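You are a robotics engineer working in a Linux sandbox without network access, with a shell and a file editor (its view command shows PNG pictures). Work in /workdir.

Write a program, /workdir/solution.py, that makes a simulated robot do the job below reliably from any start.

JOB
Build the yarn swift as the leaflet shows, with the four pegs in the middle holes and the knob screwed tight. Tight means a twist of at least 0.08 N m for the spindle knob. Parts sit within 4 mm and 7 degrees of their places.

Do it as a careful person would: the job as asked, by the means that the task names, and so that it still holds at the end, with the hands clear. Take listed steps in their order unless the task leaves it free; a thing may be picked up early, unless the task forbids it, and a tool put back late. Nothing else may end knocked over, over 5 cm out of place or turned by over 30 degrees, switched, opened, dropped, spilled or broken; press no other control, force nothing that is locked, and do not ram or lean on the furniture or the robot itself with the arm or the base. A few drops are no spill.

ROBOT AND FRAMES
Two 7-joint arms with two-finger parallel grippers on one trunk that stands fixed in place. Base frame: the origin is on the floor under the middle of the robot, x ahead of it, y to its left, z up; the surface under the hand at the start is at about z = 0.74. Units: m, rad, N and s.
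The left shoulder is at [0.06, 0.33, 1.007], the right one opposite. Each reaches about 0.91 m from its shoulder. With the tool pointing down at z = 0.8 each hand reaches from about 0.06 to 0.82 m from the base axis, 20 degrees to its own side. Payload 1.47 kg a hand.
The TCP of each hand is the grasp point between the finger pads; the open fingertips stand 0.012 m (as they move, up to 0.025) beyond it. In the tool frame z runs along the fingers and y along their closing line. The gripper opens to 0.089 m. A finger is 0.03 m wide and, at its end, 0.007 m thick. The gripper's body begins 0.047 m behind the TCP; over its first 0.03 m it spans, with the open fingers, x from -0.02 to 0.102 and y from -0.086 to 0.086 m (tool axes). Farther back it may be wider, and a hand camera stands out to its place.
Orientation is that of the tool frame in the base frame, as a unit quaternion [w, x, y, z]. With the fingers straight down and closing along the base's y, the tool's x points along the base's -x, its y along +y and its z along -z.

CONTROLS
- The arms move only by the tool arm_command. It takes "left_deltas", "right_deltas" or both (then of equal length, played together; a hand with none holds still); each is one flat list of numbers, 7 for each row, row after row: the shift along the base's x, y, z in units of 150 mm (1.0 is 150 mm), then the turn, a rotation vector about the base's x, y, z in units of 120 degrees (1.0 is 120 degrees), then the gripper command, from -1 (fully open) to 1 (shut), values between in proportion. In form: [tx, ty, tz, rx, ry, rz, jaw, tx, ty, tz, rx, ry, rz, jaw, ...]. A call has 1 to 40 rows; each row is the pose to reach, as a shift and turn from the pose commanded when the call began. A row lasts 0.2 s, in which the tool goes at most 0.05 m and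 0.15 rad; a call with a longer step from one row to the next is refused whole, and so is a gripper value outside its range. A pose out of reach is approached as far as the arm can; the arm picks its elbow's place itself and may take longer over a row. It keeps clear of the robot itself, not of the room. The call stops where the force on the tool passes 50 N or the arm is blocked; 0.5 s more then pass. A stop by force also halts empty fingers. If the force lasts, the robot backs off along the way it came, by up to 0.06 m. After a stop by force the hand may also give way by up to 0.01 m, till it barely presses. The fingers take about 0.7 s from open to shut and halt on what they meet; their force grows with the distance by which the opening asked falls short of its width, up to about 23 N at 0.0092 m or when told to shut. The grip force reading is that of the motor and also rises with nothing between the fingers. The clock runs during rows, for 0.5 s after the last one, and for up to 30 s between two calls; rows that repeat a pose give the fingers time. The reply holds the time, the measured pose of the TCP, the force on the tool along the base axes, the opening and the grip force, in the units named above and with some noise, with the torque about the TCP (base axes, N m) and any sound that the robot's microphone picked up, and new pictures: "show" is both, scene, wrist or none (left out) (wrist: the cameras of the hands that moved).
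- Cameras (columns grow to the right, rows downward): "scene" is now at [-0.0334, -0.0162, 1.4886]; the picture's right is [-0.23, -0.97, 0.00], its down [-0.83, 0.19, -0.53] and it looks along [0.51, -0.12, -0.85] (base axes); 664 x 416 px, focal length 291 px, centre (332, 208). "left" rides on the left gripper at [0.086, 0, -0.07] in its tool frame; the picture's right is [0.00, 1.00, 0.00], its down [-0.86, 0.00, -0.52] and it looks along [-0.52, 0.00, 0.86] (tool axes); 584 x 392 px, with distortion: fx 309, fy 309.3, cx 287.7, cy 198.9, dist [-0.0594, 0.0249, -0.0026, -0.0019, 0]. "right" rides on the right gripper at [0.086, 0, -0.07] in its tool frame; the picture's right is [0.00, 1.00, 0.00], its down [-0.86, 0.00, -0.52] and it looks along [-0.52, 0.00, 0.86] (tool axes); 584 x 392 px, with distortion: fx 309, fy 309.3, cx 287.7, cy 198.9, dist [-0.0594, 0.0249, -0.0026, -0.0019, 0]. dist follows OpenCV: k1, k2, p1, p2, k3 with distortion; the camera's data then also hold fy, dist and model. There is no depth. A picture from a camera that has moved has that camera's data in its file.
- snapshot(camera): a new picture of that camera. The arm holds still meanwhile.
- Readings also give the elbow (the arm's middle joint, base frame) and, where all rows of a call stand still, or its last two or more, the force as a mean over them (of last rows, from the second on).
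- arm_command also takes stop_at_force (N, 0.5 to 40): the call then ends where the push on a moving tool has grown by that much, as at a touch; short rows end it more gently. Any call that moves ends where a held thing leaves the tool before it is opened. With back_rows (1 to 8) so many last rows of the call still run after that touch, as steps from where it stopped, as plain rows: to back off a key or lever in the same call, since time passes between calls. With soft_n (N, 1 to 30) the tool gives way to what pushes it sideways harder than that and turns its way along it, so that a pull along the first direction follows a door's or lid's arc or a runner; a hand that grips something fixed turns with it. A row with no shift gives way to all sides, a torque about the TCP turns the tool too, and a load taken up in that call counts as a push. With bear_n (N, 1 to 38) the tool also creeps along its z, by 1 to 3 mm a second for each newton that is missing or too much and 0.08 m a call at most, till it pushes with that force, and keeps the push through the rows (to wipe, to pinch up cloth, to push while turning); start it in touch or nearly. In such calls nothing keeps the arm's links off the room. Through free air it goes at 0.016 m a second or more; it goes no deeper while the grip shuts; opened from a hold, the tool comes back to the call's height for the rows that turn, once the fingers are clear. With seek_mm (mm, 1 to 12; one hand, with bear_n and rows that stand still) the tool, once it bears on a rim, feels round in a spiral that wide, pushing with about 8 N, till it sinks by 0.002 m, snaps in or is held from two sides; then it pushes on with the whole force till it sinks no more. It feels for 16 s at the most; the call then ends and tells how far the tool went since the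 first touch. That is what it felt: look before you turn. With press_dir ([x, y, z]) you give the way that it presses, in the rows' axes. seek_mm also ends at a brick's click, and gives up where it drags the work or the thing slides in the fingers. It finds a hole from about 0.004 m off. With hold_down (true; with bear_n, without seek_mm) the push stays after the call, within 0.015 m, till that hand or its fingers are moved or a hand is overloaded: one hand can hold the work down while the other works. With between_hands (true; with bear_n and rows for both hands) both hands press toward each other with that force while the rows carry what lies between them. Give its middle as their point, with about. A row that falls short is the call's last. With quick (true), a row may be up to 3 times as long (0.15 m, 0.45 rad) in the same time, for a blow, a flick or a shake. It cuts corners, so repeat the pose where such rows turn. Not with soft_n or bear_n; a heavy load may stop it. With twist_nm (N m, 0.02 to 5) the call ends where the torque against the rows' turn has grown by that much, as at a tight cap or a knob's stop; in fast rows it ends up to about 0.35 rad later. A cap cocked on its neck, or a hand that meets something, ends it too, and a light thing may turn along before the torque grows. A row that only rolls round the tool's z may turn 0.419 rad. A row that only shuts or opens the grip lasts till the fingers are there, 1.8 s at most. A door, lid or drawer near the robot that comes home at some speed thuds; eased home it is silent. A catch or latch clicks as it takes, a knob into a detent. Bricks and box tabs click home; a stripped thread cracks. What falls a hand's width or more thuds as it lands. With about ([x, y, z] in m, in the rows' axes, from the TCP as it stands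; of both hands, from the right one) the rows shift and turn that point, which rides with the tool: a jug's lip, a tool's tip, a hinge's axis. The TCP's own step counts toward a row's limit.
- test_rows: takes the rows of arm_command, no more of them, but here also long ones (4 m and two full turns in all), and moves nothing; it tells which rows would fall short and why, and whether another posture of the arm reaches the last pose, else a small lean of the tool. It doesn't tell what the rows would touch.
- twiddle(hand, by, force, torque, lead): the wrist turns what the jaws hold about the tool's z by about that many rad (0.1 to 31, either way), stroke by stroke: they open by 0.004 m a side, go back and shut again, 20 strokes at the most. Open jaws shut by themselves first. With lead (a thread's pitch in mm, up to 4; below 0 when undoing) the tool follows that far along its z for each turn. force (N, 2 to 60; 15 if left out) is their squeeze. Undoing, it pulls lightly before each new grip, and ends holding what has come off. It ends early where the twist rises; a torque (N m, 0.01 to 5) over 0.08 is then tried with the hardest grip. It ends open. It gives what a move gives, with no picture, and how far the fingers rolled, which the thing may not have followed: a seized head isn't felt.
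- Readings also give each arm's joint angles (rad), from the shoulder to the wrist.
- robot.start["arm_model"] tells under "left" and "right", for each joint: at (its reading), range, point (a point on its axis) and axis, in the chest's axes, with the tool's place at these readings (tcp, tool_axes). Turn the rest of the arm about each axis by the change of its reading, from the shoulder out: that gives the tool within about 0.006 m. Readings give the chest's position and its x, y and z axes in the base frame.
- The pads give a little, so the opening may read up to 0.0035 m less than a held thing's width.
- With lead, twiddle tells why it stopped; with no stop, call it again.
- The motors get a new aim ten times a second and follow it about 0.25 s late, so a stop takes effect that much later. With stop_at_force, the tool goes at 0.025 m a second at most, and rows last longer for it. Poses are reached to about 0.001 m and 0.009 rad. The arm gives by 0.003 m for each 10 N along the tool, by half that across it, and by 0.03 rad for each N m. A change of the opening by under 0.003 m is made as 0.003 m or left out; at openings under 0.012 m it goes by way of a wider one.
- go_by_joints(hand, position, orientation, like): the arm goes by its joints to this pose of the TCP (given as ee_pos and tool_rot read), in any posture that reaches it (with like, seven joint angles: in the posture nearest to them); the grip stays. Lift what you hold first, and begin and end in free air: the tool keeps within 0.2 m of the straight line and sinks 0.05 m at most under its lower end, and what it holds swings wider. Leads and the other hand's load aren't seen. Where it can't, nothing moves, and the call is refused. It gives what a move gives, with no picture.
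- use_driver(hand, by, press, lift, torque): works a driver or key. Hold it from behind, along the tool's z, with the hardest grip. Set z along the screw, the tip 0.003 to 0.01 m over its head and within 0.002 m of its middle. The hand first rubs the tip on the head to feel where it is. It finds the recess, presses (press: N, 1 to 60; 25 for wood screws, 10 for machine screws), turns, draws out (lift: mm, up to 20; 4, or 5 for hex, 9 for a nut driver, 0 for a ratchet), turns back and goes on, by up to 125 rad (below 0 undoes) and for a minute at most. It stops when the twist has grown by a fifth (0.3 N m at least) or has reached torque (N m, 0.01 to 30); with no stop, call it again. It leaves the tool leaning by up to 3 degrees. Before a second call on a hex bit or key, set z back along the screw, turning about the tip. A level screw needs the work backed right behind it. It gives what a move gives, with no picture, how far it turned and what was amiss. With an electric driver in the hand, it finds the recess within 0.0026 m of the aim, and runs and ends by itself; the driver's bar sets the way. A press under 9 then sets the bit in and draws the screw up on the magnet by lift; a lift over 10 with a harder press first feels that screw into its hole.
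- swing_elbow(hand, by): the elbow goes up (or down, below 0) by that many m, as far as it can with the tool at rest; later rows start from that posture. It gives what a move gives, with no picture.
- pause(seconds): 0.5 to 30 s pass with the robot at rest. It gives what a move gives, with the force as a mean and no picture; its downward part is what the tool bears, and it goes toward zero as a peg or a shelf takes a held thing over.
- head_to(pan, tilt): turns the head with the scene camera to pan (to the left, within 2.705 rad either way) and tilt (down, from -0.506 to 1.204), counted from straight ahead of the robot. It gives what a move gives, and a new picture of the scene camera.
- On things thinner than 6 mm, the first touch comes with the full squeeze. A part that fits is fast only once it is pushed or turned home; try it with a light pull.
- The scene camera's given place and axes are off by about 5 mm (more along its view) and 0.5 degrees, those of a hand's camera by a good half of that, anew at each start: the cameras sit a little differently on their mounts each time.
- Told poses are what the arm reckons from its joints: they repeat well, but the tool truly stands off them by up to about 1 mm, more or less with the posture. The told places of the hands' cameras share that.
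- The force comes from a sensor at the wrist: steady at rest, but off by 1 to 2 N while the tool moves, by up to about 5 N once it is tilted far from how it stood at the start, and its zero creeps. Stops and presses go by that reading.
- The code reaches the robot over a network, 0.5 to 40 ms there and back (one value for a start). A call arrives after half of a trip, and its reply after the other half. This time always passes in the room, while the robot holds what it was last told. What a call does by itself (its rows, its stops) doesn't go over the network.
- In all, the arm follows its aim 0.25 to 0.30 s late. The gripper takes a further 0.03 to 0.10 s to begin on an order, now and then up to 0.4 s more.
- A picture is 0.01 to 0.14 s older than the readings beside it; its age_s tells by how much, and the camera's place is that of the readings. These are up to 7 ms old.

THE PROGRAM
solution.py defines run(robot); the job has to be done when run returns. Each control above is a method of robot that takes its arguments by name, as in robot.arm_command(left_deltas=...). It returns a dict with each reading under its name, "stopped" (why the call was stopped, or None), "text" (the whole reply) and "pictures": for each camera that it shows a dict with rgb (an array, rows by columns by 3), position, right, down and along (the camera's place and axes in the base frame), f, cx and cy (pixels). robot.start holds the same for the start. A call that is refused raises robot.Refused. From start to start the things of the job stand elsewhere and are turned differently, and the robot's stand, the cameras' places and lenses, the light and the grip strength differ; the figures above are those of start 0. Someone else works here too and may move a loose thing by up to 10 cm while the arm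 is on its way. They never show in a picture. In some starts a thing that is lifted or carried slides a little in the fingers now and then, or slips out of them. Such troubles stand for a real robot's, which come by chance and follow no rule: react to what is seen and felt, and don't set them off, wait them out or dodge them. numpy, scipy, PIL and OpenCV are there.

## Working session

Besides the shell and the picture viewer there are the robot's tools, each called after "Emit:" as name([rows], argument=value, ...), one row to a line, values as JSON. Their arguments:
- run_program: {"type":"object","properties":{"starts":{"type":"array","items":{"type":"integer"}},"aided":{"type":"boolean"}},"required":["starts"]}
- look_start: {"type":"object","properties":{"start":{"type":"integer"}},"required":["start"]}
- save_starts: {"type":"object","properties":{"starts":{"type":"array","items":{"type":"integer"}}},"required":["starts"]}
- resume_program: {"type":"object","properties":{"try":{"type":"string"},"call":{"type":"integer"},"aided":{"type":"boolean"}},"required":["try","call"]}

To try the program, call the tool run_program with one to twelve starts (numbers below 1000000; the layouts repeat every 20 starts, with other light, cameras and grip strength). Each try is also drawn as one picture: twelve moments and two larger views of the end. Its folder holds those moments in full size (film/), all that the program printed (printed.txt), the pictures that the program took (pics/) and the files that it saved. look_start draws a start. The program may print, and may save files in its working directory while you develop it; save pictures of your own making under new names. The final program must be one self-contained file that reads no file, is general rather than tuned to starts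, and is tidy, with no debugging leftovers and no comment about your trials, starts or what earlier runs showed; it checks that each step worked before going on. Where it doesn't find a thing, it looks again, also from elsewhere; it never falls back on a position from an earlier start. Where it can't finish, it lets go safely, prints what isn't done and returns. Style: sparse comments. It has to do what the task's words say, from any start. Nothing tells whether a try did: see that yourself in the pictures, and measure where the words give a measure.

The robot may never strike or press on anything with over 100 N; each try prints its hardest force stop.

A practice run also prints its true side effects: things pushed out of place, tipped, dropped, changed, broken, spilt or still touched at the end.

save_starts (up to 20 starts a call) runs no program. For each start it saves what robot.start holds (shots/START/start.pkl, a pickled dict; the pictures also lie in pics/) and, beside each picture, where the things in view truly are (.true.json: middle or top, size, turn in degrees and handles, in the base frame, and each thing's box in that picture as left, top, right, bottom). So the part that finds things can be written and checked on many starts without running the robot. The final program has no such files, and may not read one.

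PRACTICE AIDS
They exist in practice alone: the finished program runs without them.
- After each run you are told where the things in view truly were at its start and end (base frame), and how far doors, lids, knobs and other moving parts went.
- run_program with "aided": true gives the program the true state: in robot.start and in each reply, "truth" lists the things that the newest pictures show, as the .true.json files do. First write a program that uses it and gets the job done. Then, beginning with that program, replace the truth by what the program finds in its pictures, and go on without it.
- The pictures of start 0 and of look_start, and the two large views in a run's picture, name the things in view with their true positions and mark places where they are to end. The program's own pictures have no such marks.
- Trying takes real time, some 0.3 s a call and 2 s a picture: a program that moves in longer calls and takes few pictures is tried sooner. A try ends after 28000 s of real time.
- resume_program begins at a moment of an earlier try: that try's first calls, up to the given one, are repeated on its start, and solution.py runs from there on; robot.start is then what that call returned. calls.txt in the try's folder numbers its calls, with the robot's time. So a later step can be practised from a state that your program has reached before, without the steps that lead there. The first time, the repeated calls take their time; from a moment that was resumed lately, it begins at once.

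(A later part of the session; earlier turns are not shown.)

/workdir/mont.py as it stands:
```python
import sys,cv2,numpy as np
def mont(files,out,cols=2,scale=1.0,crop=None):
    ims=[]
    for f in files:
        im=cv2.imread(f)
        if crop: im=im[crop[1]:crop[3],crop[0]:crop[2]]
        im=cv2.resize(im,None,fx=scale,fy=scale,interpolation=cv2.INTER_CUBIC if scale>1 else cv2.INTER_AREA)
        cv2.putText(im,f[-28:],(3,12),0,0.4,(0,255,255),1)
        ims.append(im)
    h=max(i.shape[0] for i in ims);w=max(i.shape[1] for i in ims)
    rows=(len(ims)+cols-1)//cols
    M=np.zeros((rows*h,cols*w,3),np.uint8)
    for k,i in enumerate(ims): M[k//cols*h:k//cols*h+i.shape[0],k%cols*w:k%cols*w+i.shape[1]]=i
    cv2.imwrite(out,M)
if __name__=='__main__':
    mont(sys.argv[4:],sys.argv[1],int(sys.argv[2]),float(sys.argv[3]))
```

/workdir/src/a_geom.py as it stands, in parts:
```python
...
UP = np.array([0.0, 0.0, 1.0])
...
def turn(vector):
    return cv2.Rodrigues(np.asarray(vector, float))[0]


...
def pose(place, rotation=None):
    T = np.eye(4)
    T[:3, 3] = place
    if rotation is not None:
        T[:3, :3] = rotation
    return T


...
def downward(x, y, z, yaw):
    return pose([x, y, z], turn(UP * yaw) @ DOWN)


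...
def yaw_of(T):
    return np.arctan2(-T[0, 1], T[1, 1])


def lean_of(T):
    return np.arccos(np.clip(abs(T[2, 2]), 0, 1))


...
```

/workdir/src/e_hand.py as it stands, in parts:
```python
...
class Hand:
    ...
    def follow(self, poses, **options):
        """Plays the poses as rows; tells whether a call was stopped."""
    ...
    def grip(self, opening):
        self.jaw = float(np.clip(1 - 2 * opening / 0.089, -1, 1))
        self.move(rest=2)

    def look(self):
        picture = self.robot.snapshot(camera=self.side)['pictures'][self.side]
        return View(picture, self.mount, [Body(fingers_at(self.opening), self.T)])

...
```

Emit:
run_program(starts=[9])

```text
start 9: the program crashed; ended at 451 s after 190 calls; force stops 0; side effects: sw peg2 is still touched; picture: runs/006_start9/film.png
truly, at the start (base frame, m): spindle foot middle [0.335, 0.051, 0.772], turned 2.0 degrees; cross foot middle [0.355, -0.236, 0.749], turned 32.0 degrees; spacer ring middle [0.519, -0.353, 0.75], turned -159.0 degrees; swift arm middle [0.373, 0.145, 0.748], turned 5.0 degrees; swift arm middle [0.397, 0.226, 0.748], turned 6.0 degrees; yarn peg middle [0.495, -0.216, 0.792], turned -90.0 degrees; yarn peg middle [0.496, -0.272, 0.792], turned -90.0 degrees; yarn peg middle [0.551, -0.215, 0.792], turned -90.0 degrees; yarn peg middle [0.552, -0.271, 0.792], turned -90.0 degrees; spindle knob middle [0.255, -0.362, 0.751], turned 26.0 degrees; leaflet middle [0.691, -0.001, 0.873], turned -88.0 degrees; peg holder middle [0.523, -0.244, 0.751], turned -90.0 degrees; pen blank middle [0.373, -0.427, 0.762], turned -90.0 degrees; pen rest middle [0.404, -0.455, 0.75], turned -90.0 degrees; pen blank middle [0.373, -0.483, 0.762], turned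 -90.0 degrees
truly, at the end (base frame, m): spindle foot middle [0.353, 0.002, 0.772], turned -50.0 degrees; cross foot middle [0.352, 0.002, 0.749], turned 40.0 degrees; spacer ring middle [0.353, 0.002, 0.768], turned -59.0 degrees; swift arm middle [0.353, 0.002, 0.786], turned -50.0 degrees; swift arm middle [0.353, 0.002, 0.786], turned 40.0 degrees; yarn peg middle [0.269, -0.07, 0.824], turned 56.0 degrees; yarn peg middle [0.436, 0.073, 0.824], turned -51.0 degrees; yarn peg middle [0.424, -0.082, 0.842], turned -50.0 degrees; yarn peg middle [0.552, -0.271, 0.792], turned -90.0 degrees; spindle knob middle [0.353, 0.002, 0.809], turned 28.0 degrees; peg holder middle [0.523, -0.244, 0.751], turned -90.0 degrees; leaflet middle [0.691, -0.001, 0.873], turned -88.0 degrees; pen blank middle [0.373, -0.427, 0.762], turned -90.0 degrees; pen rest middle [0.404, -0.455, 0.75], turned -90.0 degrees; pen blank middle [0.373, -0.483, 0.762], turned -90.0 degrees
739.2] 130.1
   [148] track lower arm 0.94 [354.5   1.9 777.5] 40.5
   [149] track upper arm 0.98 [354.7   1.7 777.6] 130.6
#171 422s miss [ 0.718  2.334 32.781] [ 0.618 -0.504 -0.127]
   [150] track peg 0.75 [437.8  72.5 797.1] 40.4
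#173 425s hold peg [ 0.455 -0.032 83.257] [  1.084   0.691 179.977]
   [151] track spindle foot+6 0.81 [354.3   2.2 739.2] 40.5
   [152] track lower arm+2 0.98 [354.1   1.8 777.5] 40.5
   [153] track spindle foot 0.00 [354.3   2.2 739.2] 40.5
   [154] track cross foot 0.68 [354.3   2.  739.2] 130.1
   [155] track lower arm 0.96 [354.1   1.9 777.5] 40.5
   [156] track upper arm 0.98 [354.2   1.6 777.6] 130.6
#173 425s miss [ 0.033 -0.878  0.338] [-0.001  0.124 -0.164]
#175 430s lowered -3.0643 [0.2 0.  1. ] None
#177 433s plan peg 0.01 right [ 0.552 -0.216  0.83 ] -3.1353 0.0044 -2.4331
   [157] track holder+2 0.98 [ 524.8 -244.1  740.2] 0.5
   [158] track holder+2 0.98 [ 524.4 -244.2  740.2] 0.4
#183 442s before [-0.356  0.328 82.781] [ 0.     0.    82.938]
#184 443s opening 0.0145 28.2
   [159] track peg 0.81 [ 552.1 -216.   772.3] 0.4
#186 445s hold peg [-0.834  0.47  82.757] [  0.058   1.691 179.8  ]
   [160] track peg 0.84 [425.7 -82.4 828.8] 40.8
#188 448s hold peg [-0.203  1.026 82.846] [  0.076   1.661 179.8  ]
   [161] track spindle foot+7 0.89 [354.    2.3 739.7] 40.5
   [162] track lower arm+3 0.95 [353.8   2.  778. ] 40.4
   [163] track spindle foot 0.60 [353.7   2.5 739.7] 40.5
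   [164] track cross foot 0.61 [354.    2.  739.7] 130.2
   [165] track lower arm 0.76 [353.7   1.9 778. ] 40.5
   [166] track upper arm 0.95 [354.    1.6 778.1] 130.5
#188 448s miss [ 0.387 -0.342 31.641] [-0.17   0.333  0.325]
   [167] track peg 0.59 [425.7 -81.8 797.2] 40.2
#190 450s hold peg [-0.203  1.026 82.846] [  0.076   1.661 179.8  ]
Traceback (most recent call last):
  File "solution.py", line 1142, in run
    _run(_Proxy(robot))
    ~~~~^^^^^^^^^^^^^^^
  File "solution.py", line 1103, in run
    Job(robot).build()
    ~~~~~~~~~~~~~~~~^^
  File "solution.py", line 1087, in build
    self.lower(hand, lambda: seat() @ spin, TENON)
    ~~~~~~~~~~^^^^^^^^^^^^^^^^^^^^^^^^^^^^^^^^^^^^
  File "solution.py", line 1031, in lower
    raise Trouble(f"can't line the {hand.held.name} up")
<run_path>.Trouble: can't line the peg up
```

```bash
cd /workdir && sed -n 25,260p runs/006_start9/printed.txt | grep -v "track" | cut -c1-420
```

```text
#18 48s site 23946 0.35 0.0 50.0 0.0353 0.0813 0.0658 0.7164 3.0434
#18 48s site 23955 0.35 0.0 140.0 0.0353 0.0785 0.0658 0.7164 3.0107
#18 48s site 23100 0.32 -0.01 50.0 0.0365 0.08 0.0827 0.7194 3.0495
#18 48s site 23109 0.32 -0.01 140.0 0.0365 0.08 0.0827 0.7194 3.0168
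#18 48s plan spindle foot 0.0322 left [0.297 0.051 0.767] -3.1015 0.0005 2.4435
#25 67s before [38.381 -0.067 27.338] [39.    0.   27.14]
#26 68s opening 0.0361 27.6
#28 70s hold spindle foot [38.316  0.003 27.074] [  0.368   0.119 179.782]
#33 79s plan cross foot 0.4293 right [ 0.323 -0.257  0.767] -2.5844 0.0024 -2.2712
#40 94s before [38.625  0.687 27.906] [39.   -0.   27.14]
#41 95s opening 0.0361 28.2
#43 97s hold cross foot [38.514 -0.008 27.365] [  -0.151    0.123 -179.683]
#45 100s hold cross foot [38.966 -0.221 27.316] [  -0.074   -0.073 -179.647]
#45 100s miss [-1.711 -0.204 31.238] [-0.195  0.202 -0.38 ]
#47 102s hold cross foot [38.761 -0.224 27.361] [  -0.058    0.005 -179.702]
#47 102s miss [ 0.002 -0.769  0.901] [ 0.152 -0.21   0.034]
#50 115s lowered -0.1691 [ 0.3 -0.2  0.9] stopped in row 12 (right hand): the force on the tool changed by as much as was asked; the commanded pose now lies on the row's line, as far along as the tool got
#54 120s inspect True [('spindle foot', array([0., 0., 0.]), np.float64(0.0)), ('cross foot', array([ 0.5,  0.3, -0.1]), np.float64(-0.1))]
#54 120s plan ring 0.4451 right [ 0.522 -0.353  0.767] 2.0944 0.0002 -2.27
#60 130s before [-0.282  0.429 27.102] [ 0.     0.    27.205]
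#61 132s opening 0.0471 27.6
#63 134s hold ring [-0.443 -0.207 26.775] [ -0.032   0.014 119.999]
#65 139s hold ring [ 0.462 -0.385 26.974] [  0.252   0.109 119.999]
#65 139s miss [ 1.498  1.968 31.624] [ 0.286 -0.076 -0.08 ]
#67 142s hold ring [ 0.981 -0.117 27.009] [  0.406   0.154 120.   ]
#67 142s miss [-0.194 -0.2   -0.416] [-0.293 -0.099 -0.065]
#70 152s lowered -0.1145 [ 0.  -0.3  0.7] stopped in row 3 (right hand): the force on the tool changed by as much as was asked; the commanded pose now lies on the row's line, as far along as the tool got
#74 157s inspect True [('spindle foot', array([0., 0., 0.]), np.float64(0.0)), ('cross foot', array([ 0.6,  0.2, -0.1]), np.float64(-0.1)), ('ring', array([ 0. ,  0.1, 17.9]), np.float64(-29.5))]
#74 157s plan lower arm 0.315 left [0.334 0.142 0.768] -3.0514 0.0015 2.4416
#81 172s before [39.701  0.359 27.746] [39.    -0.    27.502]
#82 173s opening 0.0299 27.5
#84 175s hold lower arm [39.582  0.189 27.603] [   0.492    0.176 -179.713]
#86 178s hold lower arm [39.716  0.196 27.902] [   0.51     0.082 -179.75 ]
#86 178s miss [ 2.11   1.621 31.578] [-0.378  0.011  0.134]
#88 180s hold lower arm [40.083  0.162 27.804] [   0.543    0.093 -179.746]
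#88 180s miss [-0.322  0.266  0.021] [ 0.221  0.118 -0.218]
#90 188s lowered 0.1844 [ 0.4 -0.3  0.1] stopped in row 27 (left hand): the force on the tool changed by as much as was asked; the commanded pose now lies on the row's line, as far along as the tool got
#94 193s inspect True [('spindle foot', array([0., 0., 0.]), np.float64(0.0)), ('cross foot', array([ 0.4, -0.3, -0.1]), np.float64(-0.1)), ('ring', array([-0. , -0.2, 17.9]), np.float64(-29.5)), ('lower arm', array([ 0.4, -0.7, 38.3]), np.float64(0.3))]
#94 193s plan upper arm 0.366 right [0.358 0.222 0.767] -3.0357 0.0011 -2.2682
#101 210s before [38.62   0.837 27.617] [39.     0.    27.502]
#102 211s opening 0.0299 27.1
#104 213s hold upper arm [38.612 -0.422 27.899] [  0.322   0.115 179.964]
#106 217s hold upper arm [39.038 -0.458 27.787] [  0.388   0.085 179.937]
#106 217s miss [-1.714 -0.545 32.041] [ 0.107 -0.096 -0.008]
#108 219s hold upper arm [39.152 -0.111 27.684] [  0.353   0.069 179.959]
#108 219s miss [0.482 0.763 0.439] [ 0.2   -0.025 -0.016]
#110 225s lowered 0.5233 [ 0.  -0.4  0.7] stopped in row 20 (right hand): the force on the tool changed by as much as was asked; the commanded pose now lies on the row's line, as far along as the tool got
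#114 230s inspect True [('spindle foot', array([0., 0., 0.]), np.float64(0.0)), ('cross foot', array([ 0.5,  0. , -0.1]), np.float64(-0.0)), ('ring', array([ 0.1, -0. , 17.9]), np.float64(-29.4)), ('lower arm', array([ 0.4, -0.5, 38.3]), np.float64(0.4)), ('upper arm', array([ 0.3,  0.2, 38.4]), np.float64(0.4))]
#114 230s plan knob 0.7149 right [ 0.256 -0.362  0.769] -2.3562 0.0001 -2.2718
#120 240s before [-0.223  0.136 29.537] [-0.     0.    29.502]
#121 241s opening 0.0292 28.0
#123 243s hold knob [-0.533 -0.454 29.432] [   0.017    0.184 -135.077]
#125 247s hold knob [-0.89  -0.661 29.443] [   0.032    0.24  -135.077]
#125 247s miss [-0.322  0.587 31.964] [0.023 0.196 0.194]
#127 249s hold knob [-0.867  0.028 29.407] [   0.069    0.262 -135.079]
#127 249s miss [-0.279 -0.321 -0.6  ] [0.061 0.288 0.105]
#129 252s lowered 9.5985 [ 0.1 -0.2  0.4] stopped in row 6 (right hand): the force on the tool changed by as much as was asked; the commanded pose now lies on the row's line, as far along as the tool got
   !! 130 twiddle ['fingers rolled: 6.283', 'strokes: 4']
#130 280s twiddle clock: 280.4
left_ee_pos: [0.2994, 0.4799, 1.0296]
left_tool_rot: [0.0, 1.0, 0.001, -0.001]
left_contact_force: [0.4, -0.1, -0.2]
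left_mean force: [0.34, -0.06, -0.09]
left_ft_torque: [0.01, 0.05, -0.01]
left_opening: 0.0444
left_grip_force: 0.0
left_joint angles: [-0.644, -0.684, 0.065, 2.45, 0.04, 1.377, -0.6]
left_elbow: [-0.054, 0.2402, 1.267]
right_ee_pos: [0.3542, -0.0003, 0.832]
right_tool_rot: [0.002, 0.909, 0.417, 0.011]
right_contact_force: [-0.1, -0.1, 0.2]
right_mean force: [-0.11, -0.06, 0.12]
right_ft_torque: [-0.01, -0.02, -0.02]
right_opening: 0.0444
right_grip_force: 0.1
right_joint angles: [0.717, 0.11, 0.129, 2.344, -0.042, 0.672, 0.017]
right_elbow: [0.119, -0.27, 1.2931]
chest position: [0.0002, -0.0, 1.007]
chest axes: [[1.0, 0.0, 0.0], [0.0, 1.0, 0.0], [0.0, 0.0, 1.0]]
head pan, tilt: [0.002, 1.0]
fingers rolled: 6.283
strokes: 4
   !! 132 twiddle ['fingers rolled: 6.283', 'strokes: 4']
#132 308s twiddle clock: 308.4
left_ee_pos: [0.2994, 0.4799, 1.0296]
left_tool_rot: [0.0, 1.0, 0.001, -0.001]
left_contact_force: [0.4, 0.1, 0.0]
left_mean force: [0.4, 0.13, 0.01]
left_ft_torque: [-0.02, 0.06, 0.0]
left_opening: 0.0444
left_grip_force: 0.1
left_joint angles: [-0.644, -0.684, 0.065, 2.45, 0.04, 1.377, -0.6]
left_elbow: [-0.054, 0.2402, 1.267]
right_ee_pos: [0.3529, 0.0011, 0.8315]
right_tool_rot: [0.008, 0.909, 0.416, 0.01]
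right_contact_force: [0.2, 0.0, 0.4]
right_mean force: [0.11, -0.05, 0.3]
right_ft_torque: [-0.02, 0.02, -0.01]
right_opening: 0.0444
right_grip_force: 0.0
right_joint angles: [0.595, 0.117, 0.26, 2.339, -0.084, 0.679, 0.059]
right_elbow: [0.122, -0.271, 1.2919]
chest position: [0.0002, -0.0, 1.007]
chest axes: [[1.0, 0.0, 0.0], [0.0, 1.0, 0.0], [0.0, 0.0, 1.0]]
head pan, tilt: [0.002, 1.0]
fingers rolled: 6.283
strokes: 4
   !! 134 twiddle ['fingers rolled: 6.283', 'strokes: 4']
#134 337s twiddle clock: 337.0
left_ee_pos: [0.2994, 0.4799, 1.0296]
left_tool_rot: [0.0, 1.0, 0.001, -0.001]
left_contact_force: [0.4, 0.0, 0.0]
left_mean force: [0.38, 0.03, 0.03]
left_ft_torque: [-0.01, 0.05, 0.0]
left_opening: 0.0444
left_grip_force: 0.2
left_joint angles: [-0.644, -0.684, 0.063, 2.45, 0.038, 1.377, -0.6]
left_elbow: [-0.054, 0.2402, 1.267]
right_ee_pos: [0.3534, 0.0011, 0.8308]
right_tool_rot: [0.015, 0.909, 0.417, 0.012]
right_contact_force: [0.1, 0.0, -0.1]
right_mean force: [0.09, 0.05, -0.11]
right_ft_torque: [-0.02, -0.01, 0.0]
right_opening: 0.0444
right_grip_force: 0.1
right_joint angles: [0.529, 0.124, 0.33, 2.334, -0.122, 0.686, 0.091]
right_elbow: [0.1249, -0.2719, 1.292]
chest position: [0.0002, -0.0, 1.007]
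chest axes: [[1.0, 0.0, 0.0], [0.0, 1.0, 0.0], [0.0, 0.0, 1.0]]
head pan, tilt: [0.002, 1.0]
fingers rolled: 6.283
strokes: 4
   !! 136 twiddle ['fingers rolled: 6.283', 'strokes: 4']
#136 366s twiddle clock: 366.5
left_ee_pos: [0.2994, 0.4799, 1.0296]
left_tool_rot: [0.0, 1.0, 0.001, -0.001]
left_contact_force: [0.5, 0.0, -0.1]
left_mean force: [0.44, -0.05, -0.12]
left_ft_torque: [0.01, 0.06, -0.01]
left_opening: 0.0444
left_grip_force: 0.0
left_joint angles: [-0.642, -0.684, 0.063, 2.45, 0.038, 1.377, -0.6]
left_elbow: [-0.0539, 0.241, 1.2671]
right_ee_pos: [0.3534, 0.0021, 0.8317]
right_tool_rot: [0.013, 0.908, 0.419, 0.012]
right_contact_force: [0.2, -0.1, 0.1]
right_mean force: [0.19, 0.02, 0.11]
```

View /workdir/runs/006_start9/film.png

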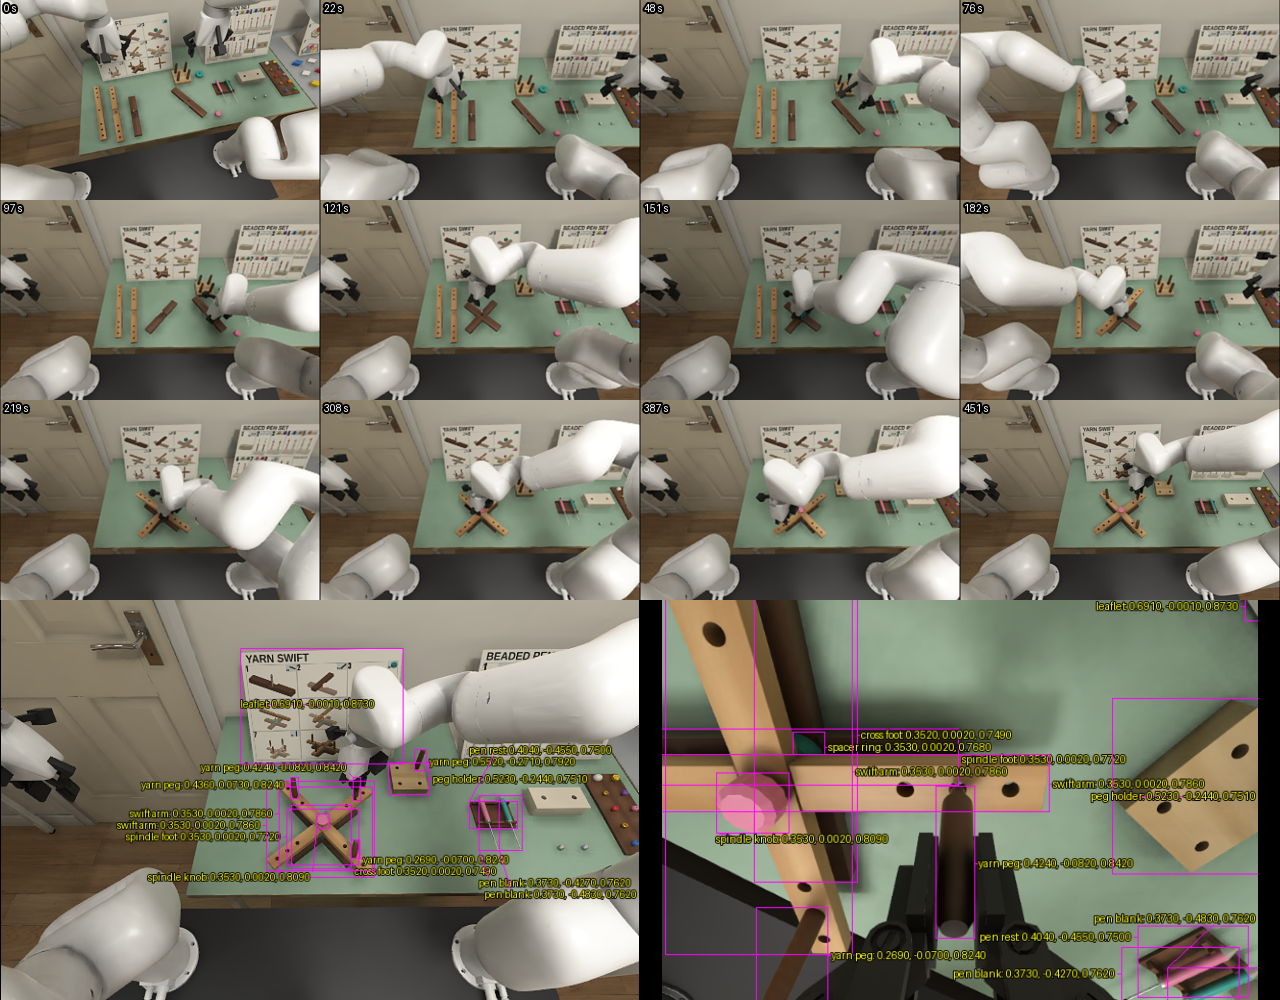

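```bash
cd /workdir && sed -n '260,$p' runs/006_start9/printed.txt | grep -v "^left\|^right\|^chest\|^head" | cut -c1-330 | head -70; grep track runs/006_start9/printed.txt | awk '{ for(i=1;i<=NF;i++) if ($i ~ /^0\.[0-9][0-9]$/ && $i<0.8 && $i>0) {print; break}}' | cut -c1-80; ls runs/006_start9
```

```text
fingers rolled: 6.283
strokes: 4
   [112] track spindle foot+5 0.17 [352.5  -1.3 739.1] -41.2
   [113] track spindle foot+5 0.03 [191.2  45.3 739.8] -86.1
#141 371s inspect False [('spindle foot', array([0., 0., 0.]), np.float64(0.0)), ('cross foot', array([ 0.3,  0.6, -0.1]), np.float64(0.0)), ('ring', array([-0.1,  0.5, 17.9]), np.float64(-29.4)), ('lower arm', array([ 0. ,  0.2, 38.4]), np.float64(0.4)), ('upper arm', array([ 0. ,  0.8, 38.4]), np.float64(0.4)), ('knob', array(
#141 371s plan peg 0.009 right [ 0.496 -0.215  0.831] -3.1346 0.0028 -2.0037
   [114] track holder+4 0.95 [ 524.6 -243.6  740.2] 0.4
   [115] track holder+4 0.97 [ 524.6 -243.7  740.4] 0.4
#147 380s before [-0.298  0.04  82.2  ] [ 0.     0.    82.938]
#148 381s opening 0.0145 27.8
   [116] track peg 0.84 [ 496.4 -216.5  772.6] 0.4
#150 383s hold peg [-0.386  0.515 81.93 ] [  -0.552   -1.289 -179.834]
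   [117] track peg 0.84 [269.   70.3 829.2] 65.1
#152 387s hold peg [ 0.35   0.784 81.95 ] [  -0.718   -1.202 -179.834]
   [118] track spindle foot+5 0.16 [354.2   0.8 740.3] -41.0
   [119] track spindle foot+5 0.03 [200.5 -67.6 740.3] -114.4
   [120] track spindle foot+5 0.84 [355.5   2.8 739.3] 40.3
   [121] track lower arm+1 0.92 [354.9   2.7 777.6] 40.8
   [122] track spindle foot 0.75 [355.1   3.1 739.2] 40.6
   [123] track cross foot 0.69 [355.    3.1 739.1] 130.3
   [124] track lower arm 0.73 [354.7   2.7 777.6] 40.6
   [125] track upper arm 0.96 [354.4   2.7 777.6] 130.8
#152 387s miss [ -2.221 139.182  33.855] [  0.88    0.923 -80.525]
   [126] track peg 0.87 [272.4 -68.3 795.3] 145.8
#154 395s hold peg [ 0.288  1.408 82.011] [  -0.613   -0.569 -179.839]
   [127] track spindle foot+5 0.86 [354.2   3.8 740. ] 40.5
   [128] track lower arm+1 0.96 [354.1   3.4 778.3] 40.5
   [129] track spindle foot 0.54 [354.1   3.8 739.9] 40.6
   [130] track cross foot 0.90 [354.4   4.  739.9] 130.3
   [131] track lower arm 0.84 [353.8   3.2 778.3] 40.5
   [132] track upper arm 0.93 [353.9   3.3 778.4] 130.6
#154 395s miss [ 2.235 -0.072 -1.335] [-0.395 -0.374  0.275]
   [133] track peg 0.83 [270.5 -68.5 796.3] 145.3
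#156 396s hold peg [ 0.221  1.666 81.974] [  -0.718   -0.464 -179.841]
   [134] track spindle foot+5 0.85 [354.5   4.  739.9] 40.5
   [135] track lower arm+1 0.92 [354.1   3.4 778.2] 40.5
   [136] track spindle foot 0.45 [354.4   4.  739.9] 40.6
   [137] track cross foot 0.90 [354.7   4.2 739.8] 130.4
   [138] track lower arm 0.82 [354.    3.3 778.2] 40.5
   [139] track upper arm 0.93 [354.3   3.4 778.3] 130.5
#156 396s miss [ 0.071 -0.468 -0.219] [ 0.079 -0.313 -0.188]
#158 402s lowered -2.4295 [0.1 0.  0.4] None
#160 405s plan peg 0.0072 right [ 0.496 -0.272  0.83 ] -3.1344 0.0046 -2.4351
   [140] track holder+3 0.95 [ 524.5 -243.9  740.1] 0.4
   [141] track holder+3 0.98 [ 524.2 -243.9  740.3] 0.4
#166 415s before [-0.076 -0.267 83.517] [ 0.     0.    82.938]
#167 417s opening 0.0145 28.0
   [142] track peg 0.91 [ 496.1 -272.5  772.6] 0.4
#169 419s hold peg [ 0.359 -0.171 83.325] [  0.783   0.533 179.98 ]
   [143] track peg 0.91 [438.9  75.7 829.7] 40.4
#171 422s hold peg [ 0.779  0.417 83.401] [  0.832   0.686 179.979]
   [144] track spindle foot+6 0.87 [354.8   2.3 739.2] 40.5
   [145] track lower arm+2 0.97 [354.5   1.8 777.5] 40.5
   [146] track spindle foot 0.00 [354.8   2.3 739.2] 40.5
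   [147] track cross foot 0.60 [354.8   2.2 739.2] 130.1
   [148] track lower arm 0.94 [354.5   1.9 777.5] 40.5
   [149] track upper arm 0.98 [354.7   1.7 777.6] 130.6
#171 422s miss [ 0.718  2.334 32.781] [ 0.618 -0.504 -0.127]
   [150] track peg 0.75 [437.8  72.5 797.1] 40.4
#173 425s hold peg [ 0.455 -0.032 83.257] [  1.084   0.691 179.977]
   [151] track spindle foot+6 0.81 [354.3   2.2 739.2] 40.5
   [152] track lower arm+2 0.98 [354.1   1.8 777.5] 40.5
   [153] track spindle foot 0.00 [354.3   2.2 739.2] 40.5
   [154] track cross foot 0.68 [354.3   2.  739.2] 130.1
   [155] track lower arm 0.96 [354.1   1.9 777.5] 40.5
   [156] track upper arm 0.98 [354.2   1.6 777.6] 130.6
#173 425s miss [ 0.033 -0.878  0.338] [-0.001  0.124 -0.164]
#175 430s lowered -3.0643 [0.2 0.  1. ] None
#177 433s plan peg 0.01 right [ 0.552 -0.216  0.83 ] -3.1353 0.0044 -2.4331
   [157] track holder+2 0.98 [ 524.8 -244.1  740.2] 0.5
   [6] track spindle foot 0.32 [324.1  50.5 740.1] 1.9
   [11] track cross foot 0.79 [ 355.4 -239.5  739.5] 32.0
   [23] track knob 0.48 [ 381.7 -448.6  740.5] -0.0
   [27] track knob 0.51 [ 252.7 -372.6  740.1] -0.0
   [30] track spindle foot 0.75 [333.9  50.9 739.8] 1.8
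   [31] track spindle foot 0.69 [332.7  51.1 764.6] 1.8
   [50] track cross foot 0.73 [353.7  -0.3 739.8] 49.8
   [54] track cross foot 0.73 [354.1  -0.3 740. ] 49.8
   [71] track spindle foot 0.67 [351.2  -1.4 740. ] -40.3
   [80] track spindle foot 0.67 [352.8  -0.3 740.2] -40.1
   [86] track spindle foot 0.75 [352.8  -0.6 740.1] -40.1
   [91] track spindle foot 0.76 [352.7   0.  740.1] -40.2
   [108] track spindle foot 0.66 [353.1  -1.1 740.1] -40.2
   [112] track spindle foot+5 0.17 [352.5  -1.3 739.1] -41.2
   [113] track spindle foot+5 0.03 [191.2  45.3 739.8] -86.1
   [118] track spindle foot+5 0.16 [354.2   0.8 740.3] -41.0
   [119] track spindle foot+5 0.03 [200.5 -67.6 740.3] -114.4
   [122] track spindle foot 0.75 [355.1   3.1 739.2] 40.6
   [123] track cross foot 0.69 [355.    3.1 739.1] 130.3
   [124] track lower arm 0.73 [354.7   2.7 777.6] 40.6
   [129] track spindle foot 0.54 [354.1   3.8 739.9] 40.6
   [136] track spindle foot 0.45 [354.4   4.  739.9] 40.6
   [147] track cross foot 0.60 [354.8   2.2 739.2] 130.1
   [150] track peg 0.75 [437.8  72.5 797.1] 40.4
   [154] track cross foot 0.68 [354.3   2.  739.2] 130.1
   [163] track spindle foot 0.60 [353.7   2.5 739.7] 40.5
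   [164] track cross foot 0.61 [354.    2.  739.7] 130.2
   [165] track lower arm 0.76 [353.7   1.9 778. ] 40.5
   [167] track peg 0.59 [425.7 -81.8 797.2] 40.2
calls.txt
film
film.png
pics
printed.txt
solution.py
t006.jpg
t011.jpg
t023.jpg
t027.jpg
t030.jpg
t031.jpg
t050.jpg
t054.jpg
t071.jpg
t080.jpg
t086.jpg
t091.jpg
t092.jpg
t108.jpg
t112.jpg
t113.jpg
t118.jpg
t119.jpg
t122.jpg
t123.jpg
t124.jpg
t129.jpg
t136.jpg
t147.jpg
t150.jpg
t154.jpg
t163.jpg
t164.jpg
t165.jpg
t167.jpg
```

```bash
cd /workdir && ls runs/006_start9/pics | grep png | tr '\n' ' '; sed -n 125,141p runs/006_start9/calls.txt
```

```text
000_left.png 000_right.png 000_scene.png 006_scene.png 009_left.png 011_left.png 014_left.png 018_right.png 020_right.png 023_right.png 029_left.png 032_left.png 036_left.png 047_right.png 051_right.png 055_right.png 057_right.png 060_right.png 069_right.png 072_right.png 076_right.png 079_right.png 082_right.png 084_right.png 092_right.png 097_left.png 101_left.png 104_left.png 106_left.png 108_left.png 116_left.png 121_right.png 124_right.png 127_right.png 129_right.png 132_right.png 138_right.png 142_right.png 145_right.png 148_right.png 151_right.png 153_right.png 158_right.png 161_right.png 164_right.png 167_right.png 171_right.png 174_right.png 177_right.png 180_right.png 183_right.png 185_right.png 187_right.png 195_right.png 198_right.png 201_right.png 203_right.png 205_right.png 213_right.png 216_right.png 219_right.png 221_right.png 223_right.png 125 246.7 s snapshot
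126 249.2 s arm_command
127 249.2 s snapshot
128 250.6 s arm_command
129 252.4 s arm_command
130 280.4 s twiddle
131 280.4 s snapshot
132 308.4 s twiddle
133 308.4 s snapshot
134 337.0 s twiddle
135 337.0 s snapshot
136 366.5 s twiddle
137 366.5 s snapshot
138 367.4 s arm_command
139 369.2 s arm_command
140 370.9 s arm_command
141 370.9 s snapshot
```

```bash
cd /workdir/runs/006_start9/pics && python3 ../../../mont.py ../../../v/a.png 3 1 153_right.png 158_right.png 161_right.png 164_right.png 167_right.png 171_right.png
```

```text
(no output)
```

View /workdir/v/a.png

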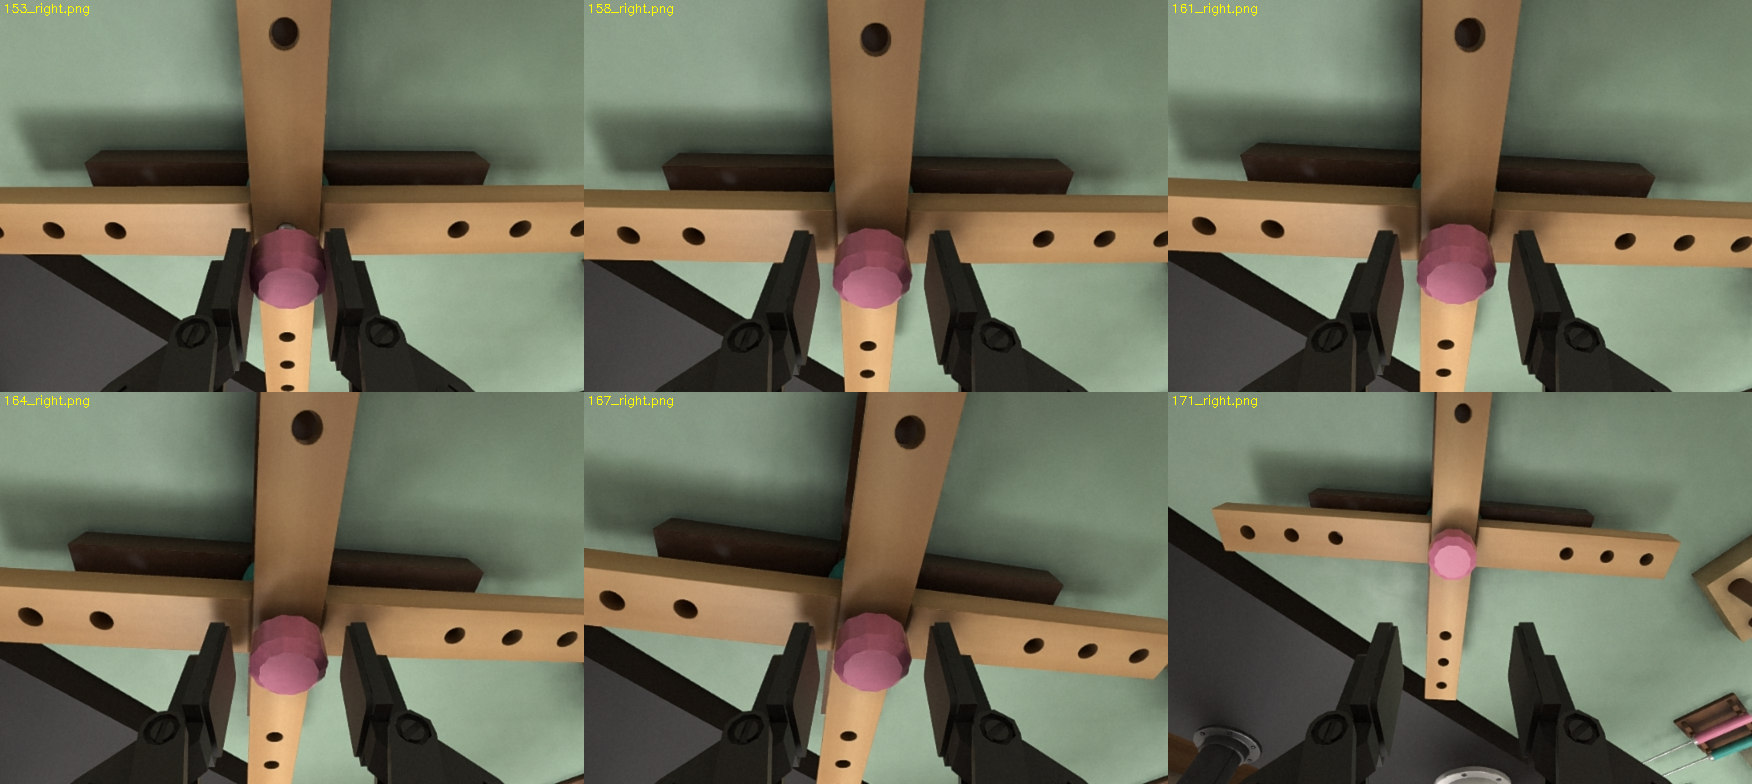

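```bash
cd /workdir && cat > solution.py <<'EOF'
import numpy as np
def show(r):
    print([l for l in r['text'].split('\n') if l.startswith(('right_ee','right_tool','right_ft','right_mean','right_open','clock')) or not l.startswith(('left','right','chest','head'))], r['stopped'], [k for k in r if not k.startswith(('left','right','chest','head'))])
def run(robot):
    print(list(robot.start))
    for k in range(8):
        r=robot.twiddle(hand='right',by=4.0,force=15,torque=0.12,lead=1.25); show(r)
        robot.snapshot(camera='right')
        if r['fingers rolled']<3.9: break
    r=robot.twiddle(hand='right',by=2.0,force=15,torque=0.12,lead=1.25); show(r)
    robot.snapshot(camera='right')
    r=robot.arm_command(right_deltas=[0,0,0,0,0,0,1]*3); show(r)
    for k in range(8):
        r=robot.arm_command(right_deltas=[0,0,0,0,0,-0.04/2.094,1]*3); show(r)
    robot.snapshot(camera='right')
EOF
```

```text
(no output)
```

Emit:
resume_program(try="006_start9", call=137)

```text
start 9: the program ran to its end; ended at 563 s after 28 calls; force stops 0; side effects: sw knob is still touched; picture: runs/007_start9/film.png
truly, at the start (base frame, m): spindle foot middle [0.335, 0.051, 0.772], turned 2.0 degrees; cross foot middle [0.355, -0.236, 0.749], turned 32.0 degrees; spacer ring middle [0.519, -0.353, 0.75], turned -159.0 degrees; swift arm middle [0.373, 0.145, 0.748], turned 5.0 degrees; swift arm middle [0.397, 0.226, 0.748], turned 6.0 degrees; yarn peg middle [0.495, -0.216, 0.792], turned -90.0 degrees; yarn peg middle [0.496, -0.272, 0.792], turned -90.0 degrees; yarn peg middle [0.551, -0.215, 0.792], turned -90.0 degrees; yarn peg middle [0.552, -0.271, 0.792], turned -90.0 degrees; spindle knob middle [0.255, -0.362, 0.751], turned 26.0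 degrees; leaflet middle [0.691, -0.001, 0.873], turned -88.0 degrees; peg holder middle [0.523, -0.244, 0.751], turned -90.0 degrees; pen blank middle [0.373, -0.427, 0.762], turned -90.0 degrees; pen rest middle [0.404, -0.455, 0.75], turned -90.0 degrees; pen blank middle [0.373, -0.483, 0.762], turned -90.0 degrees
truly, at the end (base frame, m): spindle foot middle [0.348, 0.002, 0.772], turned 169.0 degrees; cross foot middle [0.348, 0.002, 0.749], turned -99.0 degrees; spacer ring middle [0.348, 0.003, 0.768], turned 152.0 degrees; swift arm middle [0.348, 0.003, 0.786], turned 162.0 degrees; swift arm middle [0.348, 0.003, 0.786], turned -108.0 degrees; yarn peg middle [0.495, -0.216, 0.792], turned -90.0 degrees; yarn peg middle [0.496, -0.272, 0.792], turned -90.0 degrees; yarn peg middle [0.551, -0.215, 0.792], turned -90.0 degrees; yarn peg middle [0.552, -0.271, 0.792], turned -90.0 degrees; spindle knob middle [0.348, 0.002, 0.806], turned -119.0 degrees; peg holder middle [0.523, -0.244, 0.751], turned -90.0 degrees; leaflet middle [0.691, -0.001, 0.873], turned -88.0 degrees; pen blank middle [0.373, -0.427, 0.762], turned -90.0 degrees
orque: [-0.01, 0.01, -0.01]', 'right_opening: 0.0453', 'fingers rolled: 2.007', 'strokes: 2'] None ['stopped', 'text', 'clock', 'fingers rolled', 'strokes', 'pictures']
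['clock: 553.6', 'right_ee_pos: [0.3507, 0.0028, 0.8294]', 'right_tool_rot: [0.023, 0.959, -0.282, 0.024]', 'right_mean force: [0.17, -0.14, -0.04]', 'right_ft_torque: [0.02, 0.0, -0.01]', 'right_opening: 0.0297'] None ['stopped', 'text', 'clock', 'pictures']
['clock: 554.7', 'right_ee_pos: [0.3504, 0.0028, 0.8293]', 'right_tool_rot: [0.023, 0.954, -0.298, 0.024]', 'right_mean force: [-0.1, -0.19, 0.03]', 'right_ft_torque: [0.04, 0.01, 0.05]', 'right_opening: 0.0297'] None ['stopped', 'text', 'clock', 'pictures']
['clock: 555.9', 'right_ee_pos: [0.3504, 0.0029, 0.8293]', 'right_tool_rot: [0.023, 0.948, -0.316, 0.023]', 'right_mean force: [-0.25, 0.05, 0.01]', 'right_ft_torque: [0.05, 0.04, 0.03]', 'right_opening: 0.0297'] None ['stopped', 'text', 'clock', 'pictures']
['clock: 557.0', 'right_ee_pos: [0.3504, 0.0031, 0.8294]', 'right_tool_rot: [0.026, 0.942, -0.335, 0.024]', 'right_mean force: [-0.29, 0.18, 0.1]', 'right_ft_torque: [0.09, 0.02, 0.05]', 'right_opening: 0.0297'] None ['stopped', 'text', 'clock', 'pictures']
['clock: 558.1', 'right_ee_pos: [0.3503, 0.003, 0.8294]', 'right_tool_rot: [0.025, 0.934, -0.354, 0.023]', 'right_mean force: [-0.23, -0.34, 0.1]', 'right_ft_torque: [0.05, 0.01, 0.03]', 'right_opening: 0.0297'] None ['stopped', 'text', 'clock', 'pictures']
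['clock: 559.3', 'right_ee_pos: [0.3502, 0.0031, 0.8294]', 'right_tool_rot: [0.026, 0.928, -0.372, 0.022]', 'right_mean force: [-0.4, -0.33, -0.12]', 'right_ft_torque: [0.03, 0.03, 0.03]', 'right_opening: 0.0297'] None ['stopped', 'text', 'clock', 'pictures']
['clock: 560.4', 'right_ee_pos: [0.3499, 0.0035, 0.8295]', 'right_tool_rot: [0.028, 0.919, -0.392, 0.022]', 'right_mean force: [-0.44, 0.06, 0.23]', 'right_ft_torque: [0.08, 0.01, 0.06]', 'right_opening: 0.0297'] None ['stopped', 'text', 'clock', 'pictures']
['clock: 561.5', 'right_ee_pos: [0.3498, 0.0034, 0.8295]', 'right_tool_rot: [0.028, 0.911, -0.411, 0.021]', 'right_mean force: [-0.08, -0.18, -0.04]', 'right_ft_torque: [0.03, 0.04, 0.04]', 'right_opening: 0.0297'] None ['stopped', 'text', 'clock', 'pictures']
['clock: 562.7', 'right_ee_pos: [0.3497, 0.0028, 0.8293]', 'right_tool_rot: [0.026, 0.903, -0.428, 0.021]', 'right_mean force: [0.0, 0.87, 0.04]', 'right_ft_torque: [0.06, 0.04, 0.02]', 'right_opening: 0.0297'] None ['stopped', 'text', 'clock', 'pictures']
```

```bash
cd /workdir && head -12 runs/007_start9/printed.txt | cut -c1-420; ls runs/007_start9/pics | grep png | tail -12; python3 mont.py v/a.png 4 0.7 $(ls runs/007_start9/pics/*right.png | tail -8)
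```

```text
['stopped', 'text', 'clock', 'left_ee_pos', 'left_tool_rot', 'left_contact_force', 'left_ft_torque', 'left_opening', 'left_grip_force', 'left_joint angles', 'left_elbow', 'right_ee_pos', 'right_tool_rot', 'right_contact_force', 'right_ft_torque', 'right_opening', 'right_grip_force', 'right_joint angles', 'right_elbow', 'chest position', 'chest axes', 'head pan, tilt', 'taken', 'pictures', 'arm_model']
['clock: 384.6', 'right_ee_pos: [0.3525, 0.0025, 0.8315]', 'right_tool_rot: [0.013, 1.0, 0.011, 0.015]', 'right_mean force: [-0.06, -0.12, 0.14]', 'right_ft_torque: [0.02, -0.04, -0.01]', 'right_opening: 0.0444', 'fingers rolled: 3.997', 'strokes: 3'] None ['stopped', 'text', 'clock', 'fingers rolled', 'strokes', 'pictures']
['clock: 403.0', 'right_ee_pos: [0.3528, 0.0026, 0.8315]', 'right_tool_rot: [0.006, 0.916, -0.4, 0.018]', 'right_mean force: [0.23, -0.11, 0.08]', 'right_ft_torque: [-0.03, 0.03, -0.02]', 'right_opening: 0.0444', 'fingers rolled: 3.997', 'strokes: 3'] None ['stopped', 'text', 'clock', 'fingers rolled', 'strokes', 'pictures']
['clock: 420.3', 'right_ee_pos: [0.3535, 0.0033, 0.8315]', 'right_tool_rot: [-0.003, -0.675, 0.738, -0.017]', 'right_mean force: [0.34, -0.19, 0.28]', 'right_ft_torque: [0.01, 0.02, -0.01]', 'right_opening: 0.0444', 'fingers rolled: 3.997', 'strokes: 2'] None ['stopped', 'text', 'clock', 'fingers rolled', 'strokes', 'pictures']
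['clock: 447.1', 'right_ee_pos: [0.3526, 0.0045, 0.8314]', 'right_tool_rot: [0.022, 0.951, 0.309, 0.01]', 'right_mean force: [0.2, 0.09, 0.05]', 'right_ft_torque: [-0.02, 0.01, -0.01]', 'right_opening: 0.0444', 'fingers rolled: 3.997', 'strokes: 3'] None ['stopped', 'text', 'clock', 'fingers rolled', 'strokes', 'pictures']
['clock: 466.7', 'right_ee_pos: [0.3528, 0.0039, 0.8308]', 'right_tool_rot: [0.023, 0.994, -0.106, 0.02]', 'right_mean force: [0.07, -0.19, 0.14]', 'right_ft_torque: [0.0, 0.01, -0.02]', 'right_opening: 0.0444', 'fingers rolled: 3.997', 'strokes: 3'] None ['stopped', 'text', 'clock', 'fingers rolled', 'strokes', 'pictures']
['clock: 486.3', 'right_ee_pos: [0.3505, 0.0033, 0.83]', 'right_tool_rot: [0.018, 0.867, -0.498, 0.025]', 'right_mean force: [0.14, -0.34, 0.11]', 'right_ft_torque: [0.01, 0.03, -0.01]', 'right_opening: 0.0444', 'fingers rolled: 3.997', 'strokes: 3'] None ['stopped', 'text', 'clock', 'fingers rolled', 'strokes', 'pictures']
['clock: 513.6', 'right_ee_pos: [0.3513, 0.0029, 0.8296]', 'right_tool_rot: [0.035, 0.812, 0.583, -0.004]', 'right_mean force: [0.31, -0.13, 0.07]', 'right_ft_torque: [-0.01, 0.04, -0.03]', 'right_opening: 0.0444', 'fingers rolled: 3.997', 'strokes: 3'] None ['stopped', 'text', 'clock', 'fingers rolled', 'strokes', 'pictures']
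['clock: 542.8', 'right_ee_pos: [0.3518, 0.0032, 0.8288]', 'right_tool_rot: [0.036, 0.753, 0.657, -0.007]', 'right_mean force: [0.27, -0.12, -0.06]', 'right_ft_torque: [-0.03, 0.04, -0.01]', 'right_opening: 0.0444', 'fingers rolled: 3.997', 'strokes: 4'] None ['stopped', 'text', 'clock', 'fingers rolled', 'strokes', 'pictures']
['clock: 551.8', 'right_ee_pos: [0.3506, 0.0028, 0.8293]', 'right_tool_rot: [0.023, 0.959, -0.282, 0.024]', 'right_mean force: [0.11, -0.09, -0.17]', 'right_ft_torque: [-0.01, 0.01, -0.01]', 'right_opening: 0.0453', 'fingers rolled: 2.007', 'strokes: 2'] None ['stopped', 'text', 'clock', 'fingers rolled', 'strokes', 'pictures']
['clock: 553.6', 'right_ee_pos: [0.3507, 0.0028, 0.8294]', 'right_tool_rot: [0.023, 0.959, -0.282, 0.024]', 'right_mean force: [0.17, -0.14, -0.04]', 'right_ft_torque: [0.02, 0.0, -0.01]', 'right_opening: 0.0297'] None ['stopped', 'text', 'clock', 'pictures']
['clock: 554.7', 'right_ee_pos: [0.3504, 0.0028, 0.8293]', 'right_tool_rot: [0.023, 0.954, -0.298, 0.024]', 'right_mean force: [-0.1, -0.19, 0.03]', 'right_ft_torque: [0.04, 0.01, 0.05]', 'right_opening: 0.0297'] None ['stopped', 'text', 'clock', 'pictures']
169_right.png
171_right.png
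174_right.png
176_right.png
179_right.png
181_right.png
184_right.png
187_right.png
190_right.png
192_right.png
202_right.png
```

View /workdir/v/a.png

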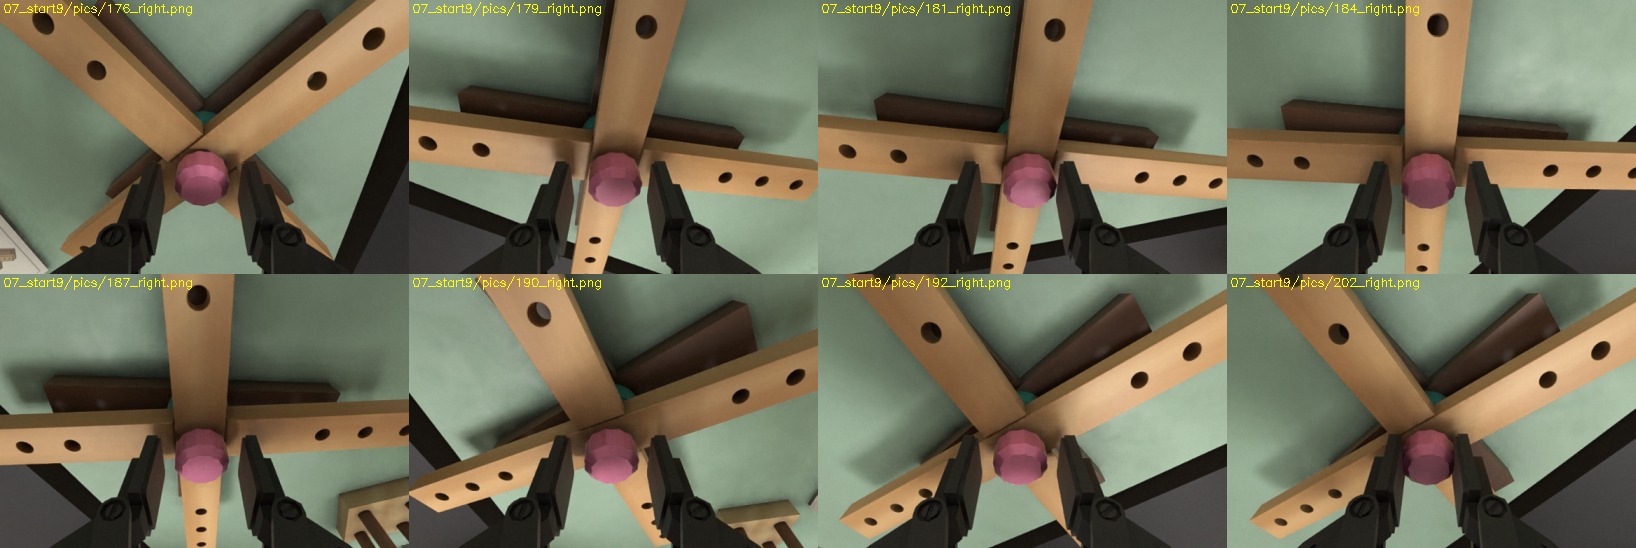

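```bash
cd /workdir && cat src/[a-f]_*.py > solution.py && cat >> solution.py <<'EOF'
np.set_printoptions(precision=3, suppress=True, linewidth=200)
def show(h,tag=''):
    r=h.reply
    print(tag,'%.0f'%r['clock'],h.T[:3,3]*1000,'yaw %.1f lean %.1f'%(np.degrees(yaw_of(h.T)),np.degrees(lean_of(h.T))),h.force,r['right_ft_torque'],h.opening,[l for l in r['text'].split('\n') if not l.startswith(('left','right','chest','head','clock'))])
def run(robot):
    h=Hand(robot,'right'); h.jaw=1; show(h)
    c=h.T[:3,3].copy()
    def roll(by,step,**o):
        n=int(abs(by)/step)+1
        return h.follow([pose(h.T[:3,3],turn(UP*by*k/n)@h.T[:3,:3]) for k in range(1,n+1)],**o)
    for k in range(18):
        by=-2.6
        st=roll(by,0.3,bear_n=10,twist_nm=0.08); show(h,'turn')
        if st: break
        h.grip(0.04)
        T=downward(c[0],c[1],h.T[2,3],yaw_of(h.T)+2.6)
        h.follow([pose(T[:3,3],turn(-UP*2.6*(1-j/19))@T[:3,:3]) for j in range(1,20)]+[T]); 
        if k%4==0: h.look()
        h.grip(0); show(h,'grip')
    h.look()
    for k in range(10):
        roll(-0.05,0.02,bear_n=15); show(h,'more')
    h.look()
    h.grip(0.045); h.look(); show(h)
EOF
```

```text
(no output)
```

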